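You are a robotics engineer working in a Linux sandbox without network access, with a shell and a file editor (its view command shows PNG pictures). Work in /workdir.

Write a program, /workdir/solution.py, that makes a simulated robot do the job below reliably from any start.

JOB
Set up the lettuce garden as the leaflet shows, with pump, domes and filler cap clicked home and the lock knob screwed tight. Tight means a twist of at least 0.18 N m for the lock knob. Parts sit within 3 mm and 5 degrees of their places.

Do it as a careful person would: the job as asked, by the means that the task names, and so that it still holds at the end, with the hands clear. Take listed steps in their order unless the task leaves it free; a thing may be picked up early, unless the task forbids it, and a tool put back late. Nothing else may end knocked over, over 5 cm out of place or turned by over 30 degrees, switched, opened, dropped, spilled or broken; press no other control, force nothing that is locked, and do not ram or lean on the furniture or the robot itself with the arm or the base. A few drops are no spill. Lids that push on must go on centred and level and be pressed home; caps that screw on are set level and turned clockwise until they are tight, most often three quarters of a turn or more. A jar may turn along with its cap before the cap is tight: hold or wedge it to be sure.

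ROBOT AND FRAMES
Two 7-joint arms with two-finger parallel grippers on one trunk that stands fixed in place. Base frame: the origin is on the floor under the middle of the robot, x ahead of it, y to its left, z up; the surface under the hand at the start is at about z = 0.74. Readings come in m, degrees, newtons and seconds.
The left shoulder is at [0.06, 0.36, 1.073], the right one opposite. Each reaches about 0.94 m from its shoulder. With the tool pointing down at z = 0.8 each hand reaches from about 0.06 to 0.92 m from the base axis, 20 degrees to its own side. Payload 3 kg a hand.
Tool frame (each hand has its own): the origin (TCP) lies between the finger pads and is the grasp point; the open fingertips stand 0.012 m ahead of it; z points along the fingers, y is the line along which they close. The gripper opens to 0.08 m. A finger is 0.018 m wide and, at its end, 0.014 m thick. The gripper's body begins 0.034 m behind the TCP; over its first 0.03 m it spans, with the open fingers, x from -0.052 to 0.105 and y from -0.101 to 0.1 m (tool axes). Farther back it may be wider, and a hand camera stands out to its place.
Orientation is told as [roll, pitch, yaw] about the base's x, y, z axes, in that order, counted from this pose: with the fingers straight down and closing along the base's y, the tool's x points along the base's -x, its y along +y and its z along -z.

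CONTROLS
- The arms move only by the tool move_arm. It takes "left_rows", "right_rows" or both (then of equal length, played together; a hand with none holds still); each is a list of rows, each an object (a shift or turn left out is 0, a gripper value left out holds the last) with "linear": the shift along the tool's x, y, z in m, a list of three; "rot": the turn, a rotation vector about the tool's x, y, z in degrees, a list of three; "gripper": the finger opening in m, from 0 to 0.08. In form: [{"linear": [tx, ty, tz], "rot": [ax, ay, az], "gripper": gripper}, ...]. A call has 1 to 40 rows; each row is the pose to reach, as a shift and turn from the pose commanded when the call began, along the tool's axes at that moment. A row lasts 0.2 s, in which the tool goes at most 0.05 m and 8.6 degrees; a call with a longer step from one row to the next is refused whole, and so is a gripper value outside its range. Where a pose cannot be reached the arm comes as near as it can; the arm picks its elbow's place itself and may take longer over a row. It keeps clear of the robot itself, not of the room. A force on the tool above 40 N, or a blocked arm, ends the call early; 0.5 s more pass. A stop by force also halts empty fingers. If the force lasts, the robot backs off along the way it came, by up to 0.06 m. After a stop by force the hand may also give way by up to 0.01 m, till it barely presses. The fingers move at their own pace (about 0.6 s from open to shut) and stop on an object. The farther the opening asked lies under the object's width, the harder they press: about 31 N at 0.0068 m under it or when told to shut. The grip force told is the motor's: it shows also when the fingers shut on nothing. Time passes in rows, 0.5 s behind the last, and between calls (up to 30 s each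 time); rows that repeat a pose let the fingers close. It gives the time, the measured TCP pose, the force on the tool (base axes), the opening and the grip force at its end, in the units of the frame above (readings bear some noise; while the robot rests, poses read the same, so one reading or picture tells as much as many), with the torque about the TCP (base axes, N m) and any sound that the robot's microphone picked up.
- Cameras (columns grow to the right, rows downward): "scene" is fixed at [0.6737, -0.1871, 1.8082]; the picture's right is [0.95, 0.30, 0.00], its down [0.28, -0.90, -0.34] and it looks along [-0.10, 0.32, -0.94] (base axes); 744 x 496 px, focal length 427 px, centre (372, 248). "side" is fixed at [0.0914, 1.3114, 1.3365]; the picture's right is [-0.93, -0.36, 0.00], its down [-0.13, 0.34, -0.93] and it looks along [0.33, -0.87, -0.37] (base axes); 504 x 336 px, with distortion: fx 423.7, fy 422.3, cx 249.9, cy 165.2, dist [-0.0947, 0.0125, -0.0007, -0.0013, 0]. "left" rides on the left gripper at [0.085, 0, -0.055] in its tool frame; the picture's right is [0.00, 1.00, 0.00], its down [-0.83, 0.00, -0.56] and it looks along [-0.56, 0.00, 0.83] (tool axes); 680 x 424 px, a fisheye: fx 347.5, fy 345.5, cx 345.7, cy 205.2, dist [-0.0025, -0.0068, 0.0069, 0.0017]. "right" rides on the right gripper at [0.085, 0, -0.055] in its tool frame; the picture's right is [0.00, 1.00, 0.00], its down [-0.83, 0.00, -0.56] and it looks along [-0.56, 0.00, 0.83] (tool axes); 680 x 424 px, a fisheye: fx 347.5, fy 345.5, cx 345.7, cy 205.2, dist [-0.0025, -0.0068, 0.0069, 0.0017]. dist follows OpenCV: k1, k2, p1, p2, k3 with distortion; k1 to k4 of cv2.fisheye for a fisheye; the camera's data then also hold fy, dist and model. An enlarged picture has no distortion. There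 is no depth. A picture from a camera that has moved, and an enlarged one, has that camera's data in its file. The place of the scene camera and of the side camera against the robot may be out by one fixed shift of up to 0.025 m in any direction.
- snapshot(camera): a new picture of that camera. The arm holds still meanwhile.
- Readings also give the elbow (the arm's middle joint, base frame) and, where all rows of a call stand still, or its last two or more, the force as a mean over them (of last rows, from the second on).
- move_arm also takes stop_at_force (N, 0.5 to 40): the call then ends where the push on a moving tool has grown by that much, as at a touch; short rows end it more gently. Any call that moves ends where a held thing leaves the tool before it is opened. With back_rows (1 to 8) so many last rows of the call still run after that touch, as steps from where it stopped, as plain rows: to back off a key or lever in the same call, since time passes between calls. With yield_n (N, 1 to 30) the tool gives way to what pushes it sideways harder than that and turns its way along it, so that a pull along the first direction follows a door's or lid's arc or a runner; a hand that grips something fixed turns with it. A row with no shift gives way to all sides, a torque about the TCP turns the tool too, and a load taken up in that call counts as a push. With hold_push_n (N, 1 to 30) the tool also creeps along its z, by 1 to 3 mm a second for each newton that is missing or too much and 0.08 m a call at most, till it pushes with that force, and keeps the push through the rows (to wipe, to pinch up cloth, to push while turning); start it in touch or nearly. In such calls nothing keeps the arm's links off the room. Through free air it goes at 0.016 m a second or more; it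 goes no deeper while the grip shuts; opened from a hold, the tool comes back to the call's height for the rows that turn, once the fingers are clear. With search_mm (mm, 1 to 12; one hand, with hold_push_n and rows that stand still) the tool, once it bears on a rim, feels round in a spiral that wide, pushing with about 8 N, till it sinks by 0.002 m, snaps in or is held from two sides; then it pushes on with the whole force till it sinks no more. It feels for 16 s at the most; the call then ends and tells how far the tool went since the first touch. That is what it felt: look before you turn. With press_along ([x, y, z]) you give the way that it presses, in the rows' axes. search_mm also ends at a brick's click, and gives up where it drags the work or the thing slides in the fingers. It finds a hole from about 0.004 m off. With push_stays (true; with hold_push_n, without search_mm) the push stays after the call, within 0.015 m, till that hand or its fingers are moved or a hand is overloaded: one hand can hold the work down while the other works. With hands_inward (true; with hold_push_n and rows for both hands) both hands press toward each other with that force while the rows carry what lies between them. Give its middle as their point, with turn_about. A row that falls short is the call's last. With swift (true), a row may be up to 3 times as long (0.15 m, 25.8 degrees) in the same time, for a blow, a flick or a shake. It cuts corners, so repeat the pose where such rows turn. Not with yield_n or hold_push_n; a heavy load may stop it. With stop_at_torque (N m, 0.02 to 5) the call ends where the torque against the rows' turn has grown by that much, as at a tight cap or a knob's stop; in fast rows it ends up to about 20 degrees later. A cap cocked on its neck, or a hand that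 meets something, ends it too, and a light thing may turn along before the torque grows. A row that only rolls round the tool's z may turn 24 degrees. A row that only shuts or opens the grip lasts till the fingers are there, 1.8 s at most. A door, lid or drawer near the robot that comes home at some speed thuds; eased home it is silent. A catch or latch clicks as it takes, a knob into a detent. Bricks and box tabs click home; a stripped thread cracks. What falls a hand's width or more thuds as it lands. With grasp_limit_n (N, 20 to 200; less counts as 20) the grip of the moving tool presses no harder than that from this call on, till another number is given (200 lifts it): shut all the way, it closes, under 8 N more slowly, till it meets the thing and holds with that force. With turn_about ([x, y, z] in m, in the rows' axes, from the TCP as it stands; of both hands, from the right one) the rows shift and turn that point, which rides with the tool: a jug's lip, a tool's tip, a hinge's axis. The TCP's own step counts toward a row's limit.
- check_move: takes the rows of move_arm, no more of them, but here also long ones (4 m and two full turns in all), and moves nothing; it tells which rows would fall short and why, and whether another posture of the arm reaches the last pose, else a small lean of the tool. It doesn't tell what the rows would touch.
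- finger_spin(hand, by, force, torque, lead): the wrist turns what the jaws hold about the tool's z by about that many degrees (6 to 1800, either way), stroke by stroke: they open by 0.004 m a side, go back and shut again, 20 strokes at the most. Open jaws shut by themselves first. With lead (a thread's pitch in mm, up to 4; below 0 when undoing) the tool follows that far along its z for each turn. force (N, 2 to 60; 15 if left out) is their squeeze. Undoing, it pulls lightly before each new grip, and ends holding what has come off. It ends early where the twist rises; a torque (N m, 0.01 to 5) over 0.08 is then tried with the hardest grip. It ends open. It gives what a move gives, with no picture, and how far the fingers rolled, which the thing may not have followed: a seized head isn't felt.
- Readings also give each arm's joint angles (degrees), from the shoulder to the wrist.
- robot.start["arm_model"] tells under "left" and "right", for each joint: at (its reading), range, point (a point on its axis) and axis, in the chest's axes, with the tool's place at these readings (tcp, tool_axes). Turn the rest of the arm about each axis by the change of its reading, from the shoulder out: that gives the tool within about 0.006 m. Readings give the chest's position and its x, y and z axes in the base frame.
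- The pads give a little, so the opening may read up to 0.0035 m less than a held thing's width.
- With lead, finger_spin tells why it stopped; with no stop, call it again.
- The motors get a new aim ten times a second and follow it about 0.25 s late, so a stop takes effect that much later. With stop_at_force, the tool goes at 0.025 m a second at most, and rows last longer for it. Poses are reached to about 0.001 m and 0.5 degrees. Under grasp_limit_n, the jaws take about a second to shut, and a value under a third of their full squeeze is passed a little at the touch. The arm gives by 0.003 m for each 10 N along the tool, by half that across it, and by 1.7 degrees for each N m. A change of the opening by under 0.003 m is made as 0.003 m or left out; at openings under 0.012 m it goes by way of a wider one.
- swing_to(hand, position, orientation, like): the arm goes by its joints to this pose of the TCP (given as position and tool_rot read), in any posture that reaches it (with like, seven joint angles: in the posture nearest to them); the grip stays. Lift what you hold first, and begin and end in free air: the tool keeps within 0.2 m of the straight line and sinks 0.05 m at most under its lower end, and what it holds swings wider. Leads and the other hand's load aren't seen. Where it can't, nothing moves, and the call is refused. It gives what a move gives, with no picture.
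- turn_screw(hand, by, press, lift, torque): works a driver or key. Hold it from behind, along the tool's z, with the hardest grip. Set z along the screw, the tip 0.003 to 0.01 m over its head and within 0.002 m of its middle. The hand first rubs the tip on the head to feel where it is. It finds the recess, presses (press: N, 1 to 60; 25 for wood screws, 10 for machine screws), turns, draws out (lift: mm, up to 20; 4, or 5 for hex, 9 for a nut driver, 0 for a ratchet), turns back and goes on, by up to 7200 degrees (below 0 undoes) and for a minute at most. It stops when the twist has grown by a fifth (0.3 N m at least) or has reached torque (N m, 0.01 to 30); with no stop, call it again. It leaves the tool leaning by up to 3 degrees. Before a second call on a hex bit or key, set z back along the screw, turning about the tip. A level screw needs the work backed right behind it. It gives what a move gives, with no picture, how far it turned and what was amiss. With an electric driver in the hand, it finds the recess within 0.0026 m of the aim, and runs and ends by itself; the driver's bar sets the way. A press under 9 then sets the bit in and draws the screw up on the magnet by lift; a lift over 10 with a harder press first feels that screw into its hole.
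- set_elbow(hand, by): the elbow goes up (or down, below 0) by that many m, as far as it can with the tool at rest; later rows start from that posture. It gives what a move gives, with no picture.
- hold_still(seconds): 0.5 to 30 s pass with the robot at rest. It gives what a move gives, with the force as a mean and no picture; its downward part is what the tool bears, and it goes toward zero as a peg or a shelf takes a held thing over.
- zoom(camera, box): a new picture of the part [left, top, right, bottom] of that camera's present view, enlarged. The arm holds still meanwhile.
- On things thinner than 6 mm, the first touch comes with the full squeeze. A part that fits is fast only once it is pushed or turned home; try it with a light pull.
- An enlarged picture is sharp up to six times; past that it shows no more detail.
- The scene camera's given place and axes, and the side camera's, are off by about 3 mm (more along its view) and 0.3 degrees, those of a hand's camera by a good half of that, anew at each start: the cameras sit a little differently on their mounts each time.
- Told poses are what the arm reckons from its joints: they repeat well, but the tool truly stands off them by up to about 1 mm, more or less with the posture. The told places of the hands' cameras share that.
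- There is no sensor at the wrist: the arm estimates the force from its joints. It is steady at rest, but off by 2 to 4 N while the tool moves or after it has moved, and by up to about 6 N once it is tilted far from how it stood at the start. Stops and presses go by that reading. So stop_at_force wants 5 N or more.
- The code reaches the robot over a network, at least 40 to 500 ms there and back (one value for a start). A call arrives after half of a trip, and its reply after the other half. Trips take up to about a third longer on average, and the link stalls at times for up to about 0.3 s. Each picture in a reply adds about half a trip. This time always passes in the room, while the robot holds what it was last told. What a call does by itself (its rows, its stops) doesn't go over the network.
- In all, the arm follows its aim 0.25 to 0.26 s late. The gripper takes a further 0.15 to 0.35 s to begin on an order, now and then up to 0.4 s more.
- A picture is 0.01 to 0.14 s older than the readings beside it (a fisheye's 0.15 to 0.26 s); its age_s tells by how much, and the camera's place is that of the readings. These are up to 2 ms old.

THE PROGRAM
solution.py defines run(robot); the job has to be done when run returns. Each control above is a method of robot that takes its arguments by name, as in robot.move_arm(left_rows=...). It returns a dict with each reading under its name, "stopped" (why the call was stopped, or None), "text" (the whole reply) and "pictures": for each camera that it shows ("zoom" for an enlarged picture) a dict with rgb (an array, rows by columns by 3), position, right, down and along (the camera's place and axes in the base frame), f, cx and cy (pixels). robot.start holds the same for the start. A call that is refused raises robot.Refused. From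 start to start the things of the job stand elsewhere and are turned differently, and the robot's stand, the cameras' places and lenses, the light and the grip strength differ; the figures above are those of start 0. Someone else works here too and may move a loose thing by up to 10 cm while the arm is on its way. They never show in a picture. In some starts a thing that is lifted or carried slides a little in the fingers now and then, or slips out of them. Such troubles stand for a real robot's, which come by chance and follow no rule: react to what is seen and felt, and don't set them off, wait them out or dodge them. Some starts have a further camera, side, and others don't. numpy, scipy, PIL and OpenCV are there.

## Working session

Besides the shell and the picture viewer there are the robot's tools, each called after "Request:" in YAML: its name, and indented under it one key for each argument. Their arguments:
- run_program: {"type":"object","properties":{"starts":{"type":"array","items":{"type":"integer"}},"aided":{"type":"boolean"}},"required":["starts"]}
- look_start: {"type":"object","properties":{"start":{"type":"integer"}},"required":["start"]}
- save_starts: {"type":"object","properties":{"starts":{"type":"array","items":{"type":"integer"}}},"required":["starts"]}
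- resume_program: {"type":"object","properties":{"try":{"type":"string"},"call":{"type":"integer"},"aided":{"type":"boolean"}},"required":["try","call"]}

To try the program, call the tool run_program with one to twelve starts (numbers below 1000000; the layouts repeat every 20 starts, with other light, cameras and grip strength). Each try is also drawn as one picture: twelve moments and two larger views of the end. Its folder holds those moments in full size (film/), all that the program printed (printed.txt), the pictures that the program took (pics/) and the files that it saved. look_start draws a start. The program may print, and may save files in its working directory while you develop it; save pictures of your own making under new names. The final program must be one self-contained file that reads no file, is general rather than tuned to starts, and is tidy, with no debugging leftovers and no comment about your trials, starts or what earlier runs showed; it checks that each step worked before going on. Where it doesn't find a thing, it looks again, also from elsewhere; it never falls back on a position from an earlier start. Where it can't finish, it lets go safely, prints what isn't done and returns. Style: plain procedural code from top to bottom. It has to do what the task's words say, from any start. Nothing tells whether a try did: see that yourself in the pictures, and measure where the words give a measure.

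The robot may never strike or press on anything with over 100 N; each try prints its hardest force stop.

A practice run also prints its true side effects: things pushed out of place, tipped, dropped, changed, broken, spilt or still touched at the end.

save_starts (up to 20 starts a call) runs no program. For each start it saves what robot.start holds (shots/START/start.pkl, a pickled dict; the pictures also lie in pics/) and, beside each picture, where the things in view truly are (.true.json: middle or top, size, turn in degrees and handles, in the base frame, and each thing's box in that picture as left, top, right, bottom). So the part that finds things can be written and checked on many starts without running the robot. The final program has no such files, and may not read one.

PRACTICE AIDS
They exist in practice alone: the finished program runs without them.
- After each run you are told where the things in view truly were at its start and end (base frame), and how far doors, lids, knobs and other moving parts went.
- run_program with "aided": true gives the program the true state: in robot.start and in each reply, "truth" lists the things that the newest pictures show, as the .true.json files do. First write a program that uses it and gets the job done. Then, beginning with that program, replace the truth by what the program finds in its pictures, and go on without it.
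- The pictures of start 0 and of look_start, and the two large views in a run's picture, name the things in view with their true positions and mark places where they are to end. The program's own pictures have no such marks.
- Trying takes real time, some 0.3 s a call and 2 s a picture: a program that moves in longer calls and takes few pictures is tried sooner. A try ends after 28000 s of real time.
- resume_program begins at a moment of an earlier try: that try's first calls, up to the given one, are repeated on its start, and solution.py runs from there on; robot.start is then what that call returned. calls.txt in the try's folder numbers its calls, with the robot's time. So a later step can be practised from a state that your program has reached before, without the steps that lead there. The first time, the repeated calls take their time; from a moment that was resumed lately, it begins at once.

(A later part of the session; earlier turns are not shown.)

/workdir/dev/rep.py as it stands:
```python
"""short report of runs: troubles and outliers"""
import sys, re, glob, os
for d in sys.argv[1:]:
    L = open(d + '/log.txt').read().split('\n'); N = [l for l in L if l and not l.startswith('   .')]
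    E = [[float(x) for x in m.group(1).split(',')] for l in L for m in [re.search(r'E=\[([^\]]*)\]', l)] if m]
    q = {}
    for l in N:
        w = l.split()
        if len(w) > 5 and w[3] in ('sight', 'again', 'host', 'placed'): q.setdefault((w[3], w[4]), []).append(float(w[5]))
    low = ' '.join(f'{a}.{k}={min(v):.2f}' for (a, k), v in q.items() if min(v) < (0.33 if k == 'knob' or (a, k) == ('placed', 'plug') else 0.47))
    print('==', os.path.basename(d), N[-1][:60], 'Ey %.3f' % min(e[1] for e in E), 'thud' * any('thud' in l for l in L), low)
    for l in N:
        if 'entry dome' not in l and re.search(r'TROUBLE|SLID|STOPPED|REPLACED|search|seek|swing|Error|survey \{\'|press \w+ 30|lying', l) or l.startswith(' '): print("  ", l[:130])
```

Request:
run_program:
  starts: [68,73,74,75,76,77]
  aided: true

```text
start 68: the program ran to its end; ended at 1130 s after 708 calls; force stops 0; side effects: garden post is still touched; picture: runs/022_start68/film.png
truly, at the start (base frame, m): garden base middle [0.589, 0.05, 0.782], turned 86.0 degrees; grow deck middle [0.671, 0.352, 0.757], turned -90.0 degrees; water gauge middle [0.634, 0.212, 0.785], turned -90.0 degrees; grow basket middle [0.571, 0.424, 0.771], turned -90.0 degrees; seed plug middle [0.512, 0.424, 0.774], turned -90.0 degrees; grow basket middle [0.571, 0.356, 0.771], turned -90.0 degrees; seed plug middle [0.512, 0.356, 0.774], turned -90.0 degrees; grow basket middle [0.571, 0.288, 0.771], turned -90.0 degrees; seed plug middle [0.512, 0.288, 0.774], turned -90.0 degrees; grow basket middle [0.571, 0.22, 0.771], turned -90.0 degrees; seed plug middle [0.512, 0.22, 0.774], turned -90.0 degrees; lamp post middle [0.741, -0.365, 0.859], turned -82.0 degrees; lamp hood middle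 [0.674, -0.232, 0.757], turned -82.0 degrees; water pump middle [0.699, 0.213, 0.768], turned -90.0 degrees; grow dome middle [0.528, -0.174, 0.762], turned -82.0 degrees; grow dome middle [0.538, -0.24, 0.762], turned -82.0 degrees
truly, at the end (base frame, m): garden base middle [0.59, 0.05, 0.782], turned 86.0 degrees; grow deck middle [0.604, 0.049, 0.832], turned 86.0 degrees; water gauge middle [0.568, 0.051, 0.811], turned -92.0 degrees; grow basket middle [0.573, -0.01, 0.812], turned -73.0 degrees; seed plug middle [0.572, -0.009, 0.819], turned -66.0 degrees; grow basket middle [0.626, -0.014, 0.812], turned -61.0 degrees; seed plug middle [0.625, -0.014, 0.819], turned -89.0 degrees; grow basket middle [0.636, 0.108, 0.812], turned -49.0 degrees; seed plug middle [0.636, 0.108, 0.819], turned -64.0 degrees; grow basket middle [0.582, 0.113, 0.812], turned -48.0 degrees; seed plug middle [0.582, 0.113, 0.819], turned -79.0 degrees; lamp post middle [0.149, 0.005, 0.147], turned -90.0 degrees; lamp hood middle [0.674, -0.232, 0.757], turned -82.0 degrees; water pump middle [0.603, 0.049, 0.77], turned -93.0 degrees; grow dome middle [0.582, 0.113, 0.855], turned -86.0 degrees; grow dome middle [0.636, 0.108, 0.855], turned -40.0 degrees
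At the post: the post has left the fingers.
Stopped: not found: post. Not done: post, hood, knob.

start 73: the program ran to its end; ended at 1178 s after 656 calls; force stops 0; side effects: none; picture: runs/022_start73/film.png
truly, at the start (base frame, m): garden base middle [0.57, 0.023, 0.782], turned 3.0 degrees; grow deck middle [0.613, 0.307, 0.757], turned -91.0 degrees; water gauge middle [0.575, 0.168, 0.785], turned -91.0 degrees; grow basket middle [0.514, 0.38, 0.771], turned -91.0 degrees; seed plug middle [0.455, 0.381, 0.774], turned -91.0 degrees; grow basket middle [0.513, 0.312, 0.771], turned -91.0 degrees; seed plug middle [0.454, 0.313, 0.774], turned -91.0 degrees; grow basket middle [0.513, 0.244, 0.771], turned -91.0 degrees; seed plug middle [0.454, 0.245, 0.774], turned -91.0 degrees; grow basket middle [0.512, 0.176, 0.771], turned -91.0 degrees; seed plug middle [0.453, 0.177, 0.774], turned -91.0 degrees; lamp post middle [0.663, -0.425, 0.859], turned -93.0 degrees; lamp hood middle [0.625, -0.281, 0.757], turned -93.0 degrees; water pump middle [0.64, 0.167, 0.768], turned -91.0 degrees; grow dome middle [0.604, -0.114, 0.758], turned -65.0 degrees; grow dome middle [0.49, -0.261, 0.762], turned -93.0 degrees
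truly, at the end (base frame, m): garden base middle [0.57, 0.023, 0.782], turned 3.0 degrees; grow deck middle [0.572, 0.008, 0.832], turned 3.0 degrees; water gauge middle [0.57, 0.044, 0.811], turned -87.0 degrees; grow basket middle [0.512, -0.022, 0.812], turned -43.0 degrees; seed plug middle [0.513, -0.021, 0.819], turned -117.0 degrees; grow basket middle [0.508, 0.031, 0.812], turned -131.0 degrees; seed plug middle [0.508, 0.031, 0.819], turned -115.0 degrees; grow basket middle [0.636, -0.015, 0.812], turned -133.0 degrees; seed plug middle [0.636, -0.016, 0.819], turned -117.0 degrees; grow basket middle [0.633, 0.04, 0.812], turned -132.0 degrees; seed plug middle [0.634, 0.039, 0.819], turned -87.0 degrees; lamp post middle [0.567, 0.082, 0.881], turned -87.0 degrees; lamp hood middle [0.57, 0.03, 0.978], turned 3.0 degrees; water pump middle [0.571, 0.009, 0.77], turned 3.0 degrees; grow dome middle [0.633, 0.04, 0.855], turned -61.0 degrees; grow dome middle [0.636, -0.015, 0.855], turned -121.0 degrees
The lettuce garden is set up.

start 74: the program ran to its end; ended at 1029 s after 713 calls; force stops 0; side effects: none; picture: runs/022_start74/film.png
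truly, at the start (base frame, m): garden base middle [0.707, 0.101, 0.782], turned -99.0 degrees; grow deck middle [0.762, 0.415, 0.757], turned -90.0 degrees; water gauge middle [0.725, 0.275, 0.785], turned -90.0 degrees; grow basket middle [0.662, 0.487, 0.771], turned -90.0 degrees; seed plug middle [0.603, 0.487, 0.774], turned -90.0 degrees; grow basket middle [0.662, 0.419, 0.771], turned -90.0 degrees; seed plug middle [0.603, 0.419, 0.774], turned -90.0 degrees; grow basket middle [0.662, 0.351, 0.771], turned -90.0 degrees; seed plug middle [0.603, 0.351, 0.774], turned -90.0 degrees; grow basket middle [0.662, 0.283, 0.771], turned -90.0 degrees; seed plug middle [0.603, 0.283, 0.774], turned -90.0 degrees; lamp post middle [0.84, -0.329, 0.859], turned -80.0 degrees; lamp hood middle [0.769, -0.197, 0.757], turned -80.0 degrees; water pump middle [0.79, 0.275, 0.768], turned -90.0 degrees; grow dome middle [0.561, -0.025, 0.758], turned 46.0 degrees; grow dome middle [0.633, -0.209, 0.762], turned -80.0 degrees
truly, at the end (base frame, m): garden base middle [0.707, 0.101, 0.782], turned -99.0 degrees; grow deck middle [0.694, 0.102, 0.832], turned -99.0 degrees; water gauge middle [0.729, 0.097, 0.811], turned -84.0 degrees; grow basket middle [0.658, 0.046, 0.812], turned -99.0 degrees; seed plug middle [0.711, 0.037, 0.819], turned -84.0 degrees; grow basket middle [0.731, 0.159, 0.812], turned -53.0 degrees; seed plug middle [0.658, 0.045, 0.819], turned -114.0 degrees; grow basket middle [0.677, 0.168, 0.812], turned -39.0 degrees; seed plug middle [0.678, 0.168, 0.819], turned -115.0 degrees; grow basket middle [0.711, 0.037, 0.812], turned -54.0 degrees; seed plug middle [0.73, 0.159, 0.819], turned -84.0 degrees; lamp post middle [0.765, 0.092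, 0.881], turned -99.0 degrees; lamp hood middle [0.713, 0.101, 0.976], turned -99.0 degrees; water pump middle [0.693, 0.103, 0.77], turned -99.0 degrees; grow dome middle [0.677, 0.168, 0.855], turned 34.0 degrees; grow dome middle [0.731, 0.159, 0.855], turned -59.0 degrees
At the deck: the deck did not go in.
At the cap: the deck is not where it was.
At the hood: the post is not where it was.
At the knob: no hand reaches both the knob and its place.
At the knob: no hand reaches both the knob and its place.
At the knob: no hand reaches both the knob and its place.
At the knob: no hand reaches both the knob and its place.
At the knob: no hand reaches both the knob and its place.
At the knob: no hand reaches both the knob and its place.
At the knob: no hand reaches both the knob and its place.
Stopped: the knob could not be set in its place. Not done: knob.

start 75: the program ran to its end; ended at 1230 s after 700 calls; force stops 0; side effects: none; picture: runs/022_start75/film.png
truly, at the start (base frame, m): garden base middle [0.56, 0.038, 0.782], turned 91.0 degrees; grow deck middle [0.652, 0.354, 0.757], turned -88.0 degrees; water gauge middle [0.621, 0.212, 0.785], turned -88.0 degrees; grow basket middle [0.549, 0.422, 0.771], turned -88.0 degrees; seed plug middle [0.49, 0.419, 0.774], turned -88.0 degrees; grow basket middle [0.552, 0.354, 0.771], turned -88.0 degrees; seed plug middle [0.493, 0.351, 0.774], turned -88.0 degrees; grow basket middle [0.555, 0.286, 0.771], turned -88.0 degrees; seed plug middle [0.496, 0.283, 0.774], turned -88.0 degrees; grow basket middle [0.558, 0.218, 0.771], turned -88.0 degrees; seed plug middle [0.499, 0.215, 0.774], turned -88.0 degrees; lamp post middle [0.696, -0.352, 0.859], turned -83.0 degrees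; lamp hood middle [0.632, -0.217, 0.757], turned -83.0 degrees; water pump middle [0.686, 0.215, 0.768], turned -88.0 degrees; grow dome middle [0.68, -0.034, 0.758], turned 123.0 degrees; grow dome middle [0.495, -0.223, 0.762], turned -83.0 degrees
truly, at the end (base frame, m): garden base middle [0.558, 0.038, 0.782], turned 91.0 degrees; grow deck middle [0.573, 0.038, 0.832], turned 91.0 degrees; water gauge middle [0.537, 0.037, 0.811], turned -87.0 degrees; grow basket middle [0.548, -0.025, 0.812], turned -63.0 degrees; seed plug middle [0.547, -0.024, 0.819], turned -87.0 degrees; grow basket middle [0.602, -0.023, 0.812], turned -43.0 degrees; seed plug middle [0.601, -0.023, 0.819], turned -59.0 degrees; grow basket middle [0.6, 0.101, 0.812], turned -130.0 degrees; seed plug middle [0.6, 0.101, 0.819], turned -116.0 degrees; grow basket middle [0.545, 0.101, 0.812], turned -144.0 degrees; seed plug middle [0.545, 0.101, 0.819], turned -70.0 degrees; lamp post middle [0.499, 0.038, 0.881], turned -89.0 degrees; lamp hood middle [0.551, 0.039, 0.978], turned 91.0 degrees; water pump middle [0.572, 0.039, 0.77], turned -89.0 degrees; grow dome middle [0.545, 0.101, 0.855], turned 124.0 degrees; grow dome middle [0.6, 0.101, 0.855], turned -81.0 degrees
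At the deck: the left arm was stopped: stopped in row 4 (left hand): the held thing left the tool; the commanded pose is now the measured one.
The lettuce garden is set up.

start 76: the program ran to its end; ended at 1184 s after 671 calls; force stops 0; side effects: none; picture: runs/022_start76/film.png
truly, at the start (base frame, m): garden base middle [0.621, -0.044, 0.782], turned -14.0 degrees; grow deck middle [0.667, 0.257, 0.757], turned -89.0 degrees; water gauge middle [0.633, 0.116, 0.785], turned -89.0 degrees; grow basket middle [0.565, 0.326, 0.771], turned -89.0 degrees; seed plug middle [0.506, 0.325, 0.774], turned -89.0 degrees; grow basket middle [0.567, 0.258, 0.771], turned -89.0 degrees; seed plug middle [0.508, 0.257, 0.774], turned -89.0 degrees; grow basket middle [0.568, 0.19, 0.771], turned -89.0 degrees; seed plug middle [0.509, 0.189, 0.774], turned -89.0 degrees; grow basket middle [0.57, 0.122, 0.771], turned -89.0 degrees; seed plug middle [0.511, 0.121, 0.774], turned -89.0 degrees; lamp post middle [0.695, -0.455, 0.859], turned -90.0 degrees; lamp hood middle [0.649, -0.313, 0.757], turned -90.0 degrees; water pump middle [0.698, 0.117, 0.768], turned -89.0 degrees; grow dome middle [0.453, -0.22, 0.758], turned 54.0 degrees; grow dome middle [0.512, -0.301, 0.762], turned -90.0 degrees
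truly, at the end (base frame, m): garden base middle [0.621, -0.044, 0.782], turned -14.0 degrees; grow deck middle [0.618, -0.059, 0.832], turned -14.0 degrees; water gauge middle [0.627, -0.024, 0.811], turned -44.0 degrees; grow basket middle [0.551, -0.07, 0.812], turned -58.0 degrees; seed plug middle [0.552, -0.071, 0.819], turned -118.0 degrees; grow basket middle [0.565, -0.017, 0.812], turned -59.0 degrees; seed plug middle [0.565, -0.017, 0.819], turned -119.0 degrees; grow basket middle [0.672, -0.1, 0.812], turned -58.0 degrees; seed plug middle [0.672, -0.1, 0.819], turned -59.0 degrees; grow basket middle [0.685, -0.048, 0.812], turned -148.0 degrees; seed plug middle [0.684, -0.048, 0.819], turned -94.0 degrees; lamp post middle [0.635, 0.013, 0.881], turned -104.0 degrees; lamp hood middle [0.622, -0.038, 0.978], turned -14.0 degrees; water pump middle [0.617, -0.058, 0.77], turned -14.0 degrees; grow dome middle [0.685, -0.048, 0.855], turned 68.0 degrees; grow dome middle [0.565, -0.017, 0.855], turned -77.0 degrees
At the cap: the cap is not where it was.
The lettuce garden is set up.

start 77: the program ran to its end; ended at 564 s after 295 calls; force stops 0; side effects: none; picture: runs/022_start77/film.png
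truly, at the start (base frame, m): garden base middle [0.484, 0.002, 0.782], turned -76.0 degrees; grow deck middle [0.612, 0.315, 0.757], turned -90.0 degrees; water gauge middle [0.575, 0.175, 0.785], turned -90.0 degrees; grow basket middle [0.512, 0.387, 0.771], turned -90.0 degrees; seed plug middle [0.453, 0.387, 0.774], turned -90.0 degrees; grow basket middle [0.512, 0.319, 0.771], turned -90.0 degrees; seed plug middle [0.453, 0.319, 0.774], turned -90.0 degrees; grow basket middle [0.512, 0.251, 0.771], turned -90.0 degrees; seed plug middle [0.453, 0.251, 0.774], turned -90.0 degrees; grow basket middle [0.512, 0.183, 0.771], turned -90.0 degrees; seed plug middle [0.453, 0.183, 0.774], turned -90.0 degrees; lamp post middle [0.658, -0.448, 0.859], turned -91.0 degrees; lamp hood middle [0.612, -0.306, 0.757], turned -91.0 degrees; water pump middle [0.64, 0.175, 0.768], turned -90.0 degrees; grow dome middle [0.646, -0.103, 0.758], turned -85.0 degrees; grow dome middle [0.476, -0.292, 0.762], turned -91.0 degrees
truly, at the end (base frame, m): garden base middle [0.484, 0.002, 0.782], turned -76.0 degrees; grow deck middle [0.491, 0.004, 0.795], turned -76.0 degrees; water gauge middle [0.575, 0.175, 0.785], turned -90.0 degrees; grow basket middle [0.512, 0.387, 0.771], turned -90.0 degrees; seed plug middle [0.453, 0.387, 0.774], turned -90.0 degrees; grow basket middle [0.512, 0.319, 0.771], turned -90.0 degrees; seed plug middle [0.453, 0.319, 0.774], turned -90.0 degrees; grow basket middle [0.512, 0.251, 0.771], turned -90.0 degrees; seed plug middle [0.453, 0.251, 0.774], turned -90.0 degrees; grow basket middle [0.512, 0.183, 0.771], turned -90.0 degrees; seed plug middle [0.453, 0.183, 0.774], turned -90.0 degrees; lamp post middle [0.658, -0.448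, 0.859], turned -91.0 degrees; lamp hood middle [0.612, -0.306, 0.757], turned -91.0 degrees; water pump middle [0.47, -0.002, 0.77], turned -76.0 degrees; grow dome middle [0.646, -0.103, 0.758], turned -85.0 degrees; grow dome middle [0.476, -0.292, 0.762], turned -91.0 degrees
At the cap: the deck is not where it was.
At the cap: the garden was not found.
At the cap: the garden was not found.
At the cap: the garden was not found.
At the cap: the garden was not found.
At the cap: the garden was not found.
At the cap: the garden was not found.
Stopped: the cap could not be set in its place. Not done: cap, gauge, basket, plug, dome, post, hood, knob.
```

```bash
cd /workdir; python dev/rep.py runs/022* | cut -c1-170 | grep -v 'survey {' | uniq -f 3 | head -50; S() { sed -e 's/ E=.*STOP/ STOP/' -e "s/'position.*} p=/ p=/" -e 's/ M=\[[^]]*\]//' | cut -c1-$1; }; echo; grep -A22 'way post' runs/022_start68/log.txt | S 190
```

```text
== 022_start68 #708 v156 c209 real 792 calls 708 Ey -0.401 thud 
   #143 v34 c74 entry deck STOPPED [ 0.58 -0.36  5.85]
   #144 v34 c74 search deck [ 0.68 -0.56  0.05]
   #218 v49 c78 hold SLID gauge 0.556 0.979 [0.56 0.2  8.24] [ 0.38 -1.34 -0.02] err [ 0.7 -0.2  1.3] yaw 0 tilt 0
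   #581 v124 c111 hold SLID post 0.135 0.325 [ 9.38 -0.12 -5.22] [ 0.14  2.48 -0.05] err -
   #581 v124 c111 TROUBLE post the post has left the fingers
== 022_start73 #656 v139 c115 real 734 calls 656 Ey -0.399  
== 022_start74 #713 v150 c116 real 662 calls 713 Ey -0.398  host.deck=0.43 placed.post=0.28 host.post=0.00
   #143 v34 c61 entry deck STOPPED [ 0.77 -0.38  3.13]
   #144 v34 c61 TROUBLE deck the deck did not go in
   #209 v50 c66 TROUBLE cap the deck is not where it was
   #221 v52 c67 seek deck 2 0.79 [0.64 0.2  0.47] err [0.  0.7 0.4] yaw -0 tilt 0
   #647 v140 c101 REPLACED post 0.809 [ 0.46  0.34 -0.05] 0.0712 False err [-0.7  0.1 -0.2] yaw -0 tilt 0
   #664 v144 c102 TROUBLE hood the post is not where it was
   #676 v146 c104 seek deck 2 0.545 [ 0.64 -0.05  0.63] err [-1.2  1.2  1.7] yaw -0 tilt 0
   #682 v147 c104 hold SLID hood 0.28 0.925 [-0.29  0.04  4.84] [ 0.24 -1.16  0.14] err [ 0.  -0.8  1.8] yaw -0 tilt 2
   #695 v150 c111 TROUBLE knob no hand reaches both the knob and its place
== 022_start75 #700 v146 c114 real 760 calls 700 Ey -0.399  
   #130 v30 c63 TROUBLE deck the left arm was stopped: stopped in row 4 (left hand): the held thing left the tool; the commanded pose
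   #142 v32 c64 seek deck 2 0.903 [ 0.43 -0.91 -0.34] err [ 0.5 -0.2 -0.3] yaw 0 tilt 0
   #169 v38 c68 hold SLID deck 0.316 0.861 [-0.13 -0.08  5.71] [0.04 0.08 0.09] err [ 0.5 -0.4  1.3] yaw -0 tilt 0
   #179 v41 c69 entry deck STOPPED [ 0.47 -0.39  5.38]
   #180 v41 c69 search deck [-1.73 -0.49  0.38]
   #521 v115 c100 hold SLID dome 0.425 0.715 [0.92 0.4  0.6 ] [ 0.11 -0.57  0.  ] err -
   #654 v138 c108 hold SLID hood 0.231 0.902 [-0.12  0.37  5.06] [ 0.17  1.76 -0.11] err [-0.6 -1.   0.6] yaw 0 tilt 2
== 022_start76 #671 v142 c119 real 758 calls 671 Ey -0.399  sight.cap=0.12
   #176 v42 c77 TROUBLE cap the cap is not where it was
   #187 v44 c78 seek cap 2 0.729 [24.29 18.74 -0.02] err -
== 022_start77 #295 v68 c122 real 423 calls 295 Ey -0.398  placed.deck=0.21
   #143 v34 c68 entry deck STOPPED [-0.08 -0.32  5.67]
   #144 v34 c68 search deck [-3.38 -0.22 -7.73]
   #164 v39 c71 REPLACED deck 0.268 [ 4.28  4.54 -1.5 ] 0.457 False err -
   #185 v44 c72 TROUBLE cap the deck is not where it was
   #206 v48 c81 TROUBLE cap the garden was not found

#564 v121 c110 way post hand=right yaw=0 lean=0 turn=270 effort=25.1
   .565 t=851.9 move_arm {'right_rows': 5} p=[0.5812, 0.1109, 1.0281] r=[0.9, -0.1, 11.2] F=[-0.5, 0.8, 0.1] w=0.0435 g=0.1 STOP=None | 
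   .566 t=853.8 swing_to {'hand': 'right',  p=[0.7396, -0.366, 1.0281] r=[0.1, 0.0, 9.1] F=[2.0, -0.3, 0.4] w=0.0435 g=0.0 STOP=None | 
   .567 t=855.3 move_arm {'right_rows': 1} p=[0.7397, -0.3633, 1.0082] r=[0.2, -0.1, 8.2] F=[2.0, 2.1, 0.3] w=0.0796 g=0.0 STOP=None | 
#569 v122 c110 sight post 0.795 0.795 [ 1.05 -0.86 -0.13] err [-0.2 -0.3 -0.1] yaw 0 tilt 0
   .570 t=859.1 move_arm {'right_rows': 4} p=[0.7413, -0.3653, 0.9829] r=[-0.2, 0.2, 8.2] F=[2.1, 2.1, 0.3] w=0.0374 g=0.1 STOP=None | 
   .571 t=861.5 move_arm {'right_rows': 9, 'stop_at_force': 8} p=[0.7401, -0.3658, 0.9489] r=[-0.2, 0.3, 8.2] F=[0.2, 0.7, 0.8] w=0.0316 g=0.0 STOP=None | 
#573 v123 c110 again post 0.77 0.767 [ 0.08  0.16 -0.15] [ 0.11 -0.09 -0.05] err [-0.1 -0.2 -0.2] yaw 0 tilt 0
   .574 t=864.7 move_arm {'right_rows': 6, 'stop_at_force': 6} p=[0.7414, -0.3654, 0.9423] r=[0.2, -0.1, 8.2] F=[-0.3, -0.1, 0.2] w=0.0316 g=0.1 STOP=None | 
   .575 t=865.9 move_arm {'right_rows': 1, 'grasp_limit_n': 60} p=[0.7414, -0.3653, 0.9425] r=[0.3, -0.1, 8.2] F=[-0.4, 0.0, 0.4] w=0.0173 g=37.7 STOP=None | 
#575 v123 c110 gripped post 0.0173 [ 0.47  0.09 -0.46]
   .576 t=867.8 move_arm {'right_rows': 6} p=[0.7413, -0.3654, 0.9865] r=[0.2, -0.1, 8.2] F=[0.2, -1.9, -0.1] w=0.0041 g=37.2 STOP=None | 
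   .577 t=869.4 move_arm {'right_rows': 5} p=[0.7404, -0.3652, 1.0888] r=[0.3, 0.0, 8.2] F=[1.3, 0.7, -0.4] w=0.0041 g=36.7 STOP=None | 
   .578 t=872.2 swing_to {'hand': 'right',  p=[0.5315, 0.052, 1.0886] r=[-0.1, -0.1, -3.2] F=[0.8, 0.7, -0.1] w=0.0041 g=36.8 STOP=None | 
   .579 t=873.1 move_arm {'right_rows': 1} p=[0.531, 0.0535, 1.0597] r=[0.6, -0.2, -3.7] F=[-0.9, 0.4, 22.3] w=0.0048 g=37.1 STOP=None | 
#581 v124 c111 hold SLID post 0.135 0.325 [ 9.38 -0.12 -5.22] [ 0.14  2.48 -0.05] err -
#581 v124 c111 TROUBLE post the post has left the fingers
   .582 t=875.4 move_arm {'left_rows': 1} p=[0.3795, 0.4197, 1.1303] r=[-0.2, 0.1, -0.1] F=[-1.4, -0.1, 0.9] w=0.0796 g=0.2 STOP=None | 
   .583 t=877.5 move_arm {'right_rows': 1} p=[0.5304, 0.0531, 1.0598] r=[0.5, -0.4, -3.7] F=[-0.4, 1.0, 1.2] w=0.0187 g=0.0 STOP=None | 
   .584 t=881.1 move_arm {'right_rows': 11, 'stop_at_force': 20} p=[0.5306, 0.0526, 1.1183] r=[0.1, -0.2, -3.7] F=[-0.2, 0.9, -0.9] w=0.0187 g=0.1 STOP=None | heard: thud
   .585 t=881.9 move_arm {'right_rows': 1} p=[0.5306, 0.0524, 1.1296] r=[0.1, -0.2, -3.7] F=[-0.3, 1.9, 0.0] w=0.0187 g=0.0 STOP=None | 
   .586 t=884.3 swing_to {'hand': 'right',  p=[0.3806, -0.3804, 1.1294] r=[0.0, -0.1, -0.1] F=[1.6, 0.0, 0.5] w=0.0187 g=0.1 STOP=None | 
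   .587 t=885.7 move_arm {'right_rows': 1} p=[0.38, -0.3797, 1.1302] r=[0.0, -0.2, -0.1] F=[1.5, 0.0, 0.4] w=0.0799 g=0.1 STOP=None | 
```

```bash
cd /workdir; S() { sed -e 's/ E=.*STOP/ STOP/' -e "s/'position.*} p=/ p=/" -e 's/ M=\[[^]]*\]//' | cut -c1-$1; }; grep -A26 'gripped deck' runs/022_start77/log.txt | tail -19 | S 230; grep -v '^   \.' runs/022_start77/log.txt | grep -A8 'placed deck' | cut -c1-150
```

```text
#140 v34 c68 host base 0.749 0.637 0.749 [-2.97 -0.85 -0.  ] 0.022 err [-3.5 -0.8 -0. ] yaw 0 tilt 0
   .141 t=268.3 move_arm {'left_rows': 1} p=[0.4664, -0.0021, 0.862] r=[-0.1, 0.8, -166.4] F=[0.7, 1.8, -1.7] w=0.0437 g=34.5 STOP=None | 
   .142 t=270.4 move_arm {'left_rows': 6, 'stop_at_force': 8} p=[0.4666, -0.0025, 0.8497] r=[-0.4, 0.2, -166.0] F=[-0.4, 0.5, -1.7] w=0.0437 g=34.4 STOP=None | 
   .143 t=272.4 move_arm {'left_rows': 8, 'stop_at_force': 6} p=[0.4665, -0.0026, 0.8464] r=[-0.1, 0.0, -166.1] F=[-1.2, 0.1, 0.4] w=0.0437 g=34.4 STOP=stopped in row 6 (left hand): the force on the tool changed by as much as was 
#143 v34 c68 entry deck STOPPED [-0.08 -0.32  5.67]
   .144 t=281.6 move_arm {'left_rows': 8, 'hold_push_n': 8, 'search_mm': 4} p=[0.4632, -0.0025, 0.833] r=[0.2, -8.6, -165.9] F=[-0.5, 0.3, 1.7] w=0.0437 g=33.9 STOP=stopped in row 8 (left hand): it sank and bears again, or is held
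#144 v34 c68 search deck [-3.38 -0.22 -7.73]
   .145 t=284.2 move_arm {'left_rows': 8, 'hold_push_n': 8} p=[0.4642, -0.0028, 0.831] r=[0.3, -8.9, -166.0] F=[0.2, -0.2, 7.1] w=0.0437 g=33.8 STOP=None | 
#145 v34 c68 press deck 8 [ 1.   -0.3  -9.73] 
   .146 t=286.1 move_arm {'left_rows': 1} p=[0.4643, -0.0026, 0.831] r=[0.3, -9.0, -166.0] F=[0.1, 1.8, 0.8] w=0.0505 g=0.0 STOP=None | 
   .149 t=290.2 move_arm {'left_rows': 6} p=[0.4627, -0.003, 0.8886] r=[0.1, -8.6, -166.0] F=[-0.6, 1.6, -1.3] w=0.0505 g=0.0 STOP=None | 
#151 v36 c69 placed deck 0.212 [3.89 0.47 0.31] 0.215 False err -
   .152 t=295.3 move_arm {'left_rows': 7} p=[0.4624, -0.0023, 1.0879] r=[0.0, -8.5, -166.0] F=[-0.6, 2.1, -0.1] w=0.0505 g=0.0 STOP=None | 
   .153 t=300.3 swing_to {'hand': 'left',  p=[0.4767, -0.0023, 1.0882] r=[0.0, 14.1, -0.1] F=[0.3, 2.1, 0.4] w=0.0505 g=0.1 STOP=None | 
   .154 t=301.9 move_arm {'left_rows': 1} p=[0.4768, -0.0023, 1.0883] r=[0.0, 14.1, -0.2] F=[0.4, 2.2, 0.5] w=0.0798 g=0.1 STOP=None | 
   .157 t=305.8 swing_to {'hand': 'left',  p=[0.4023, 0.0333, 1.0885] r=[0.1, -5.1, -30.1] F=[-0.5, 0.5, 0.3] w=0.0798 g=0.1 STOP=None | 
   .158 t=307.0 move_arm {'left_rows': 1} p=[0.4021, 0.0328, 1.0788] r=[0.1, -5.0, -30.0] F=[0.2, 0.0, 1.4] w=0.0798 g=0.2 STOP=None | 
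   .161 t=310.1 move_arm {'left_rows': 1} p=[0.402, 0.033, 1.0864] r=[0.1, -5.0, -30.0] F=[-1.2, 1.4, 1.3] w=0.0798 g=0.0 STOP=None | 
   .162 t=312.6 swing_to {'hand': 'left',  p=[0.4406, -0.0156, 1.0878] r=[0.1, 4.9, 29.9] F=[-0.9, 0.4, 0.6] w=0.0798 g=0.0 STOP=None | 
#151 v36 c69 placed deck 0.212 [3.89 0.47 0.31] 0.215 False err -
#164 v39 c71 REPLACED deck 0.268 [ 4.28  4.54 -1.5 ] 0.457 False err -
#164 v39 c71 way cap hand=right yaw=15 lean=0 turn=75 effort=38.9
#185 v44 c72 calibrated right 0.136 [-2.52 -0.79  3.38] err -
#185 v44 c72 TROUBLE cap the deck is not where it was
#206 v48 c81 TROUBLE cap the garden was not found
#223 v52 c89 TROUBLE cap the garden was not found
#240 v56 c97 TROUBLE cap the garden was not found
#257 v60 c104 TROUBLE cap the garden was not found
```

```bash
cd /workdir; ls runs/022_start74/film | head -20; ls shots | head -30 | tr '\n' ' '; python - <<'EOF'
import cv2, glob, numpy as np
fs = sorted(glob.glob('/workdir/shots/*/pics/*scene.png'), key=lambda f: int(f.split('/')[3]))[:20]
ims = [cv2.resize(cv2.imread(f)[40:456, 60:684], (390, 260), interpolation=cv2.INTER_AREA) for f in fs]
for im, f in zip(ims, fs): cv2.putText(im, f.split('/')[3], (4, 20), 0, .7, (0, 0, 255), 2)
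cv2.imwrite('/tmp/m.png', np.vstack([np.hstack(ims[i:i + 5]) for i in range(0, 20, 5)]))
EOF
```

```text
00_0s.png
01_38s.png
02_92s.png
03_134s.png
04_192s.png
05_270s.png
06_337s.png
07_464s.png
08_638s.png
09_831s.png
10_925s.png
11_1029s.png
0 1 10 11 12 13 14 15 16 17 18 19 2 3 4 5 6 7 8 9 
```

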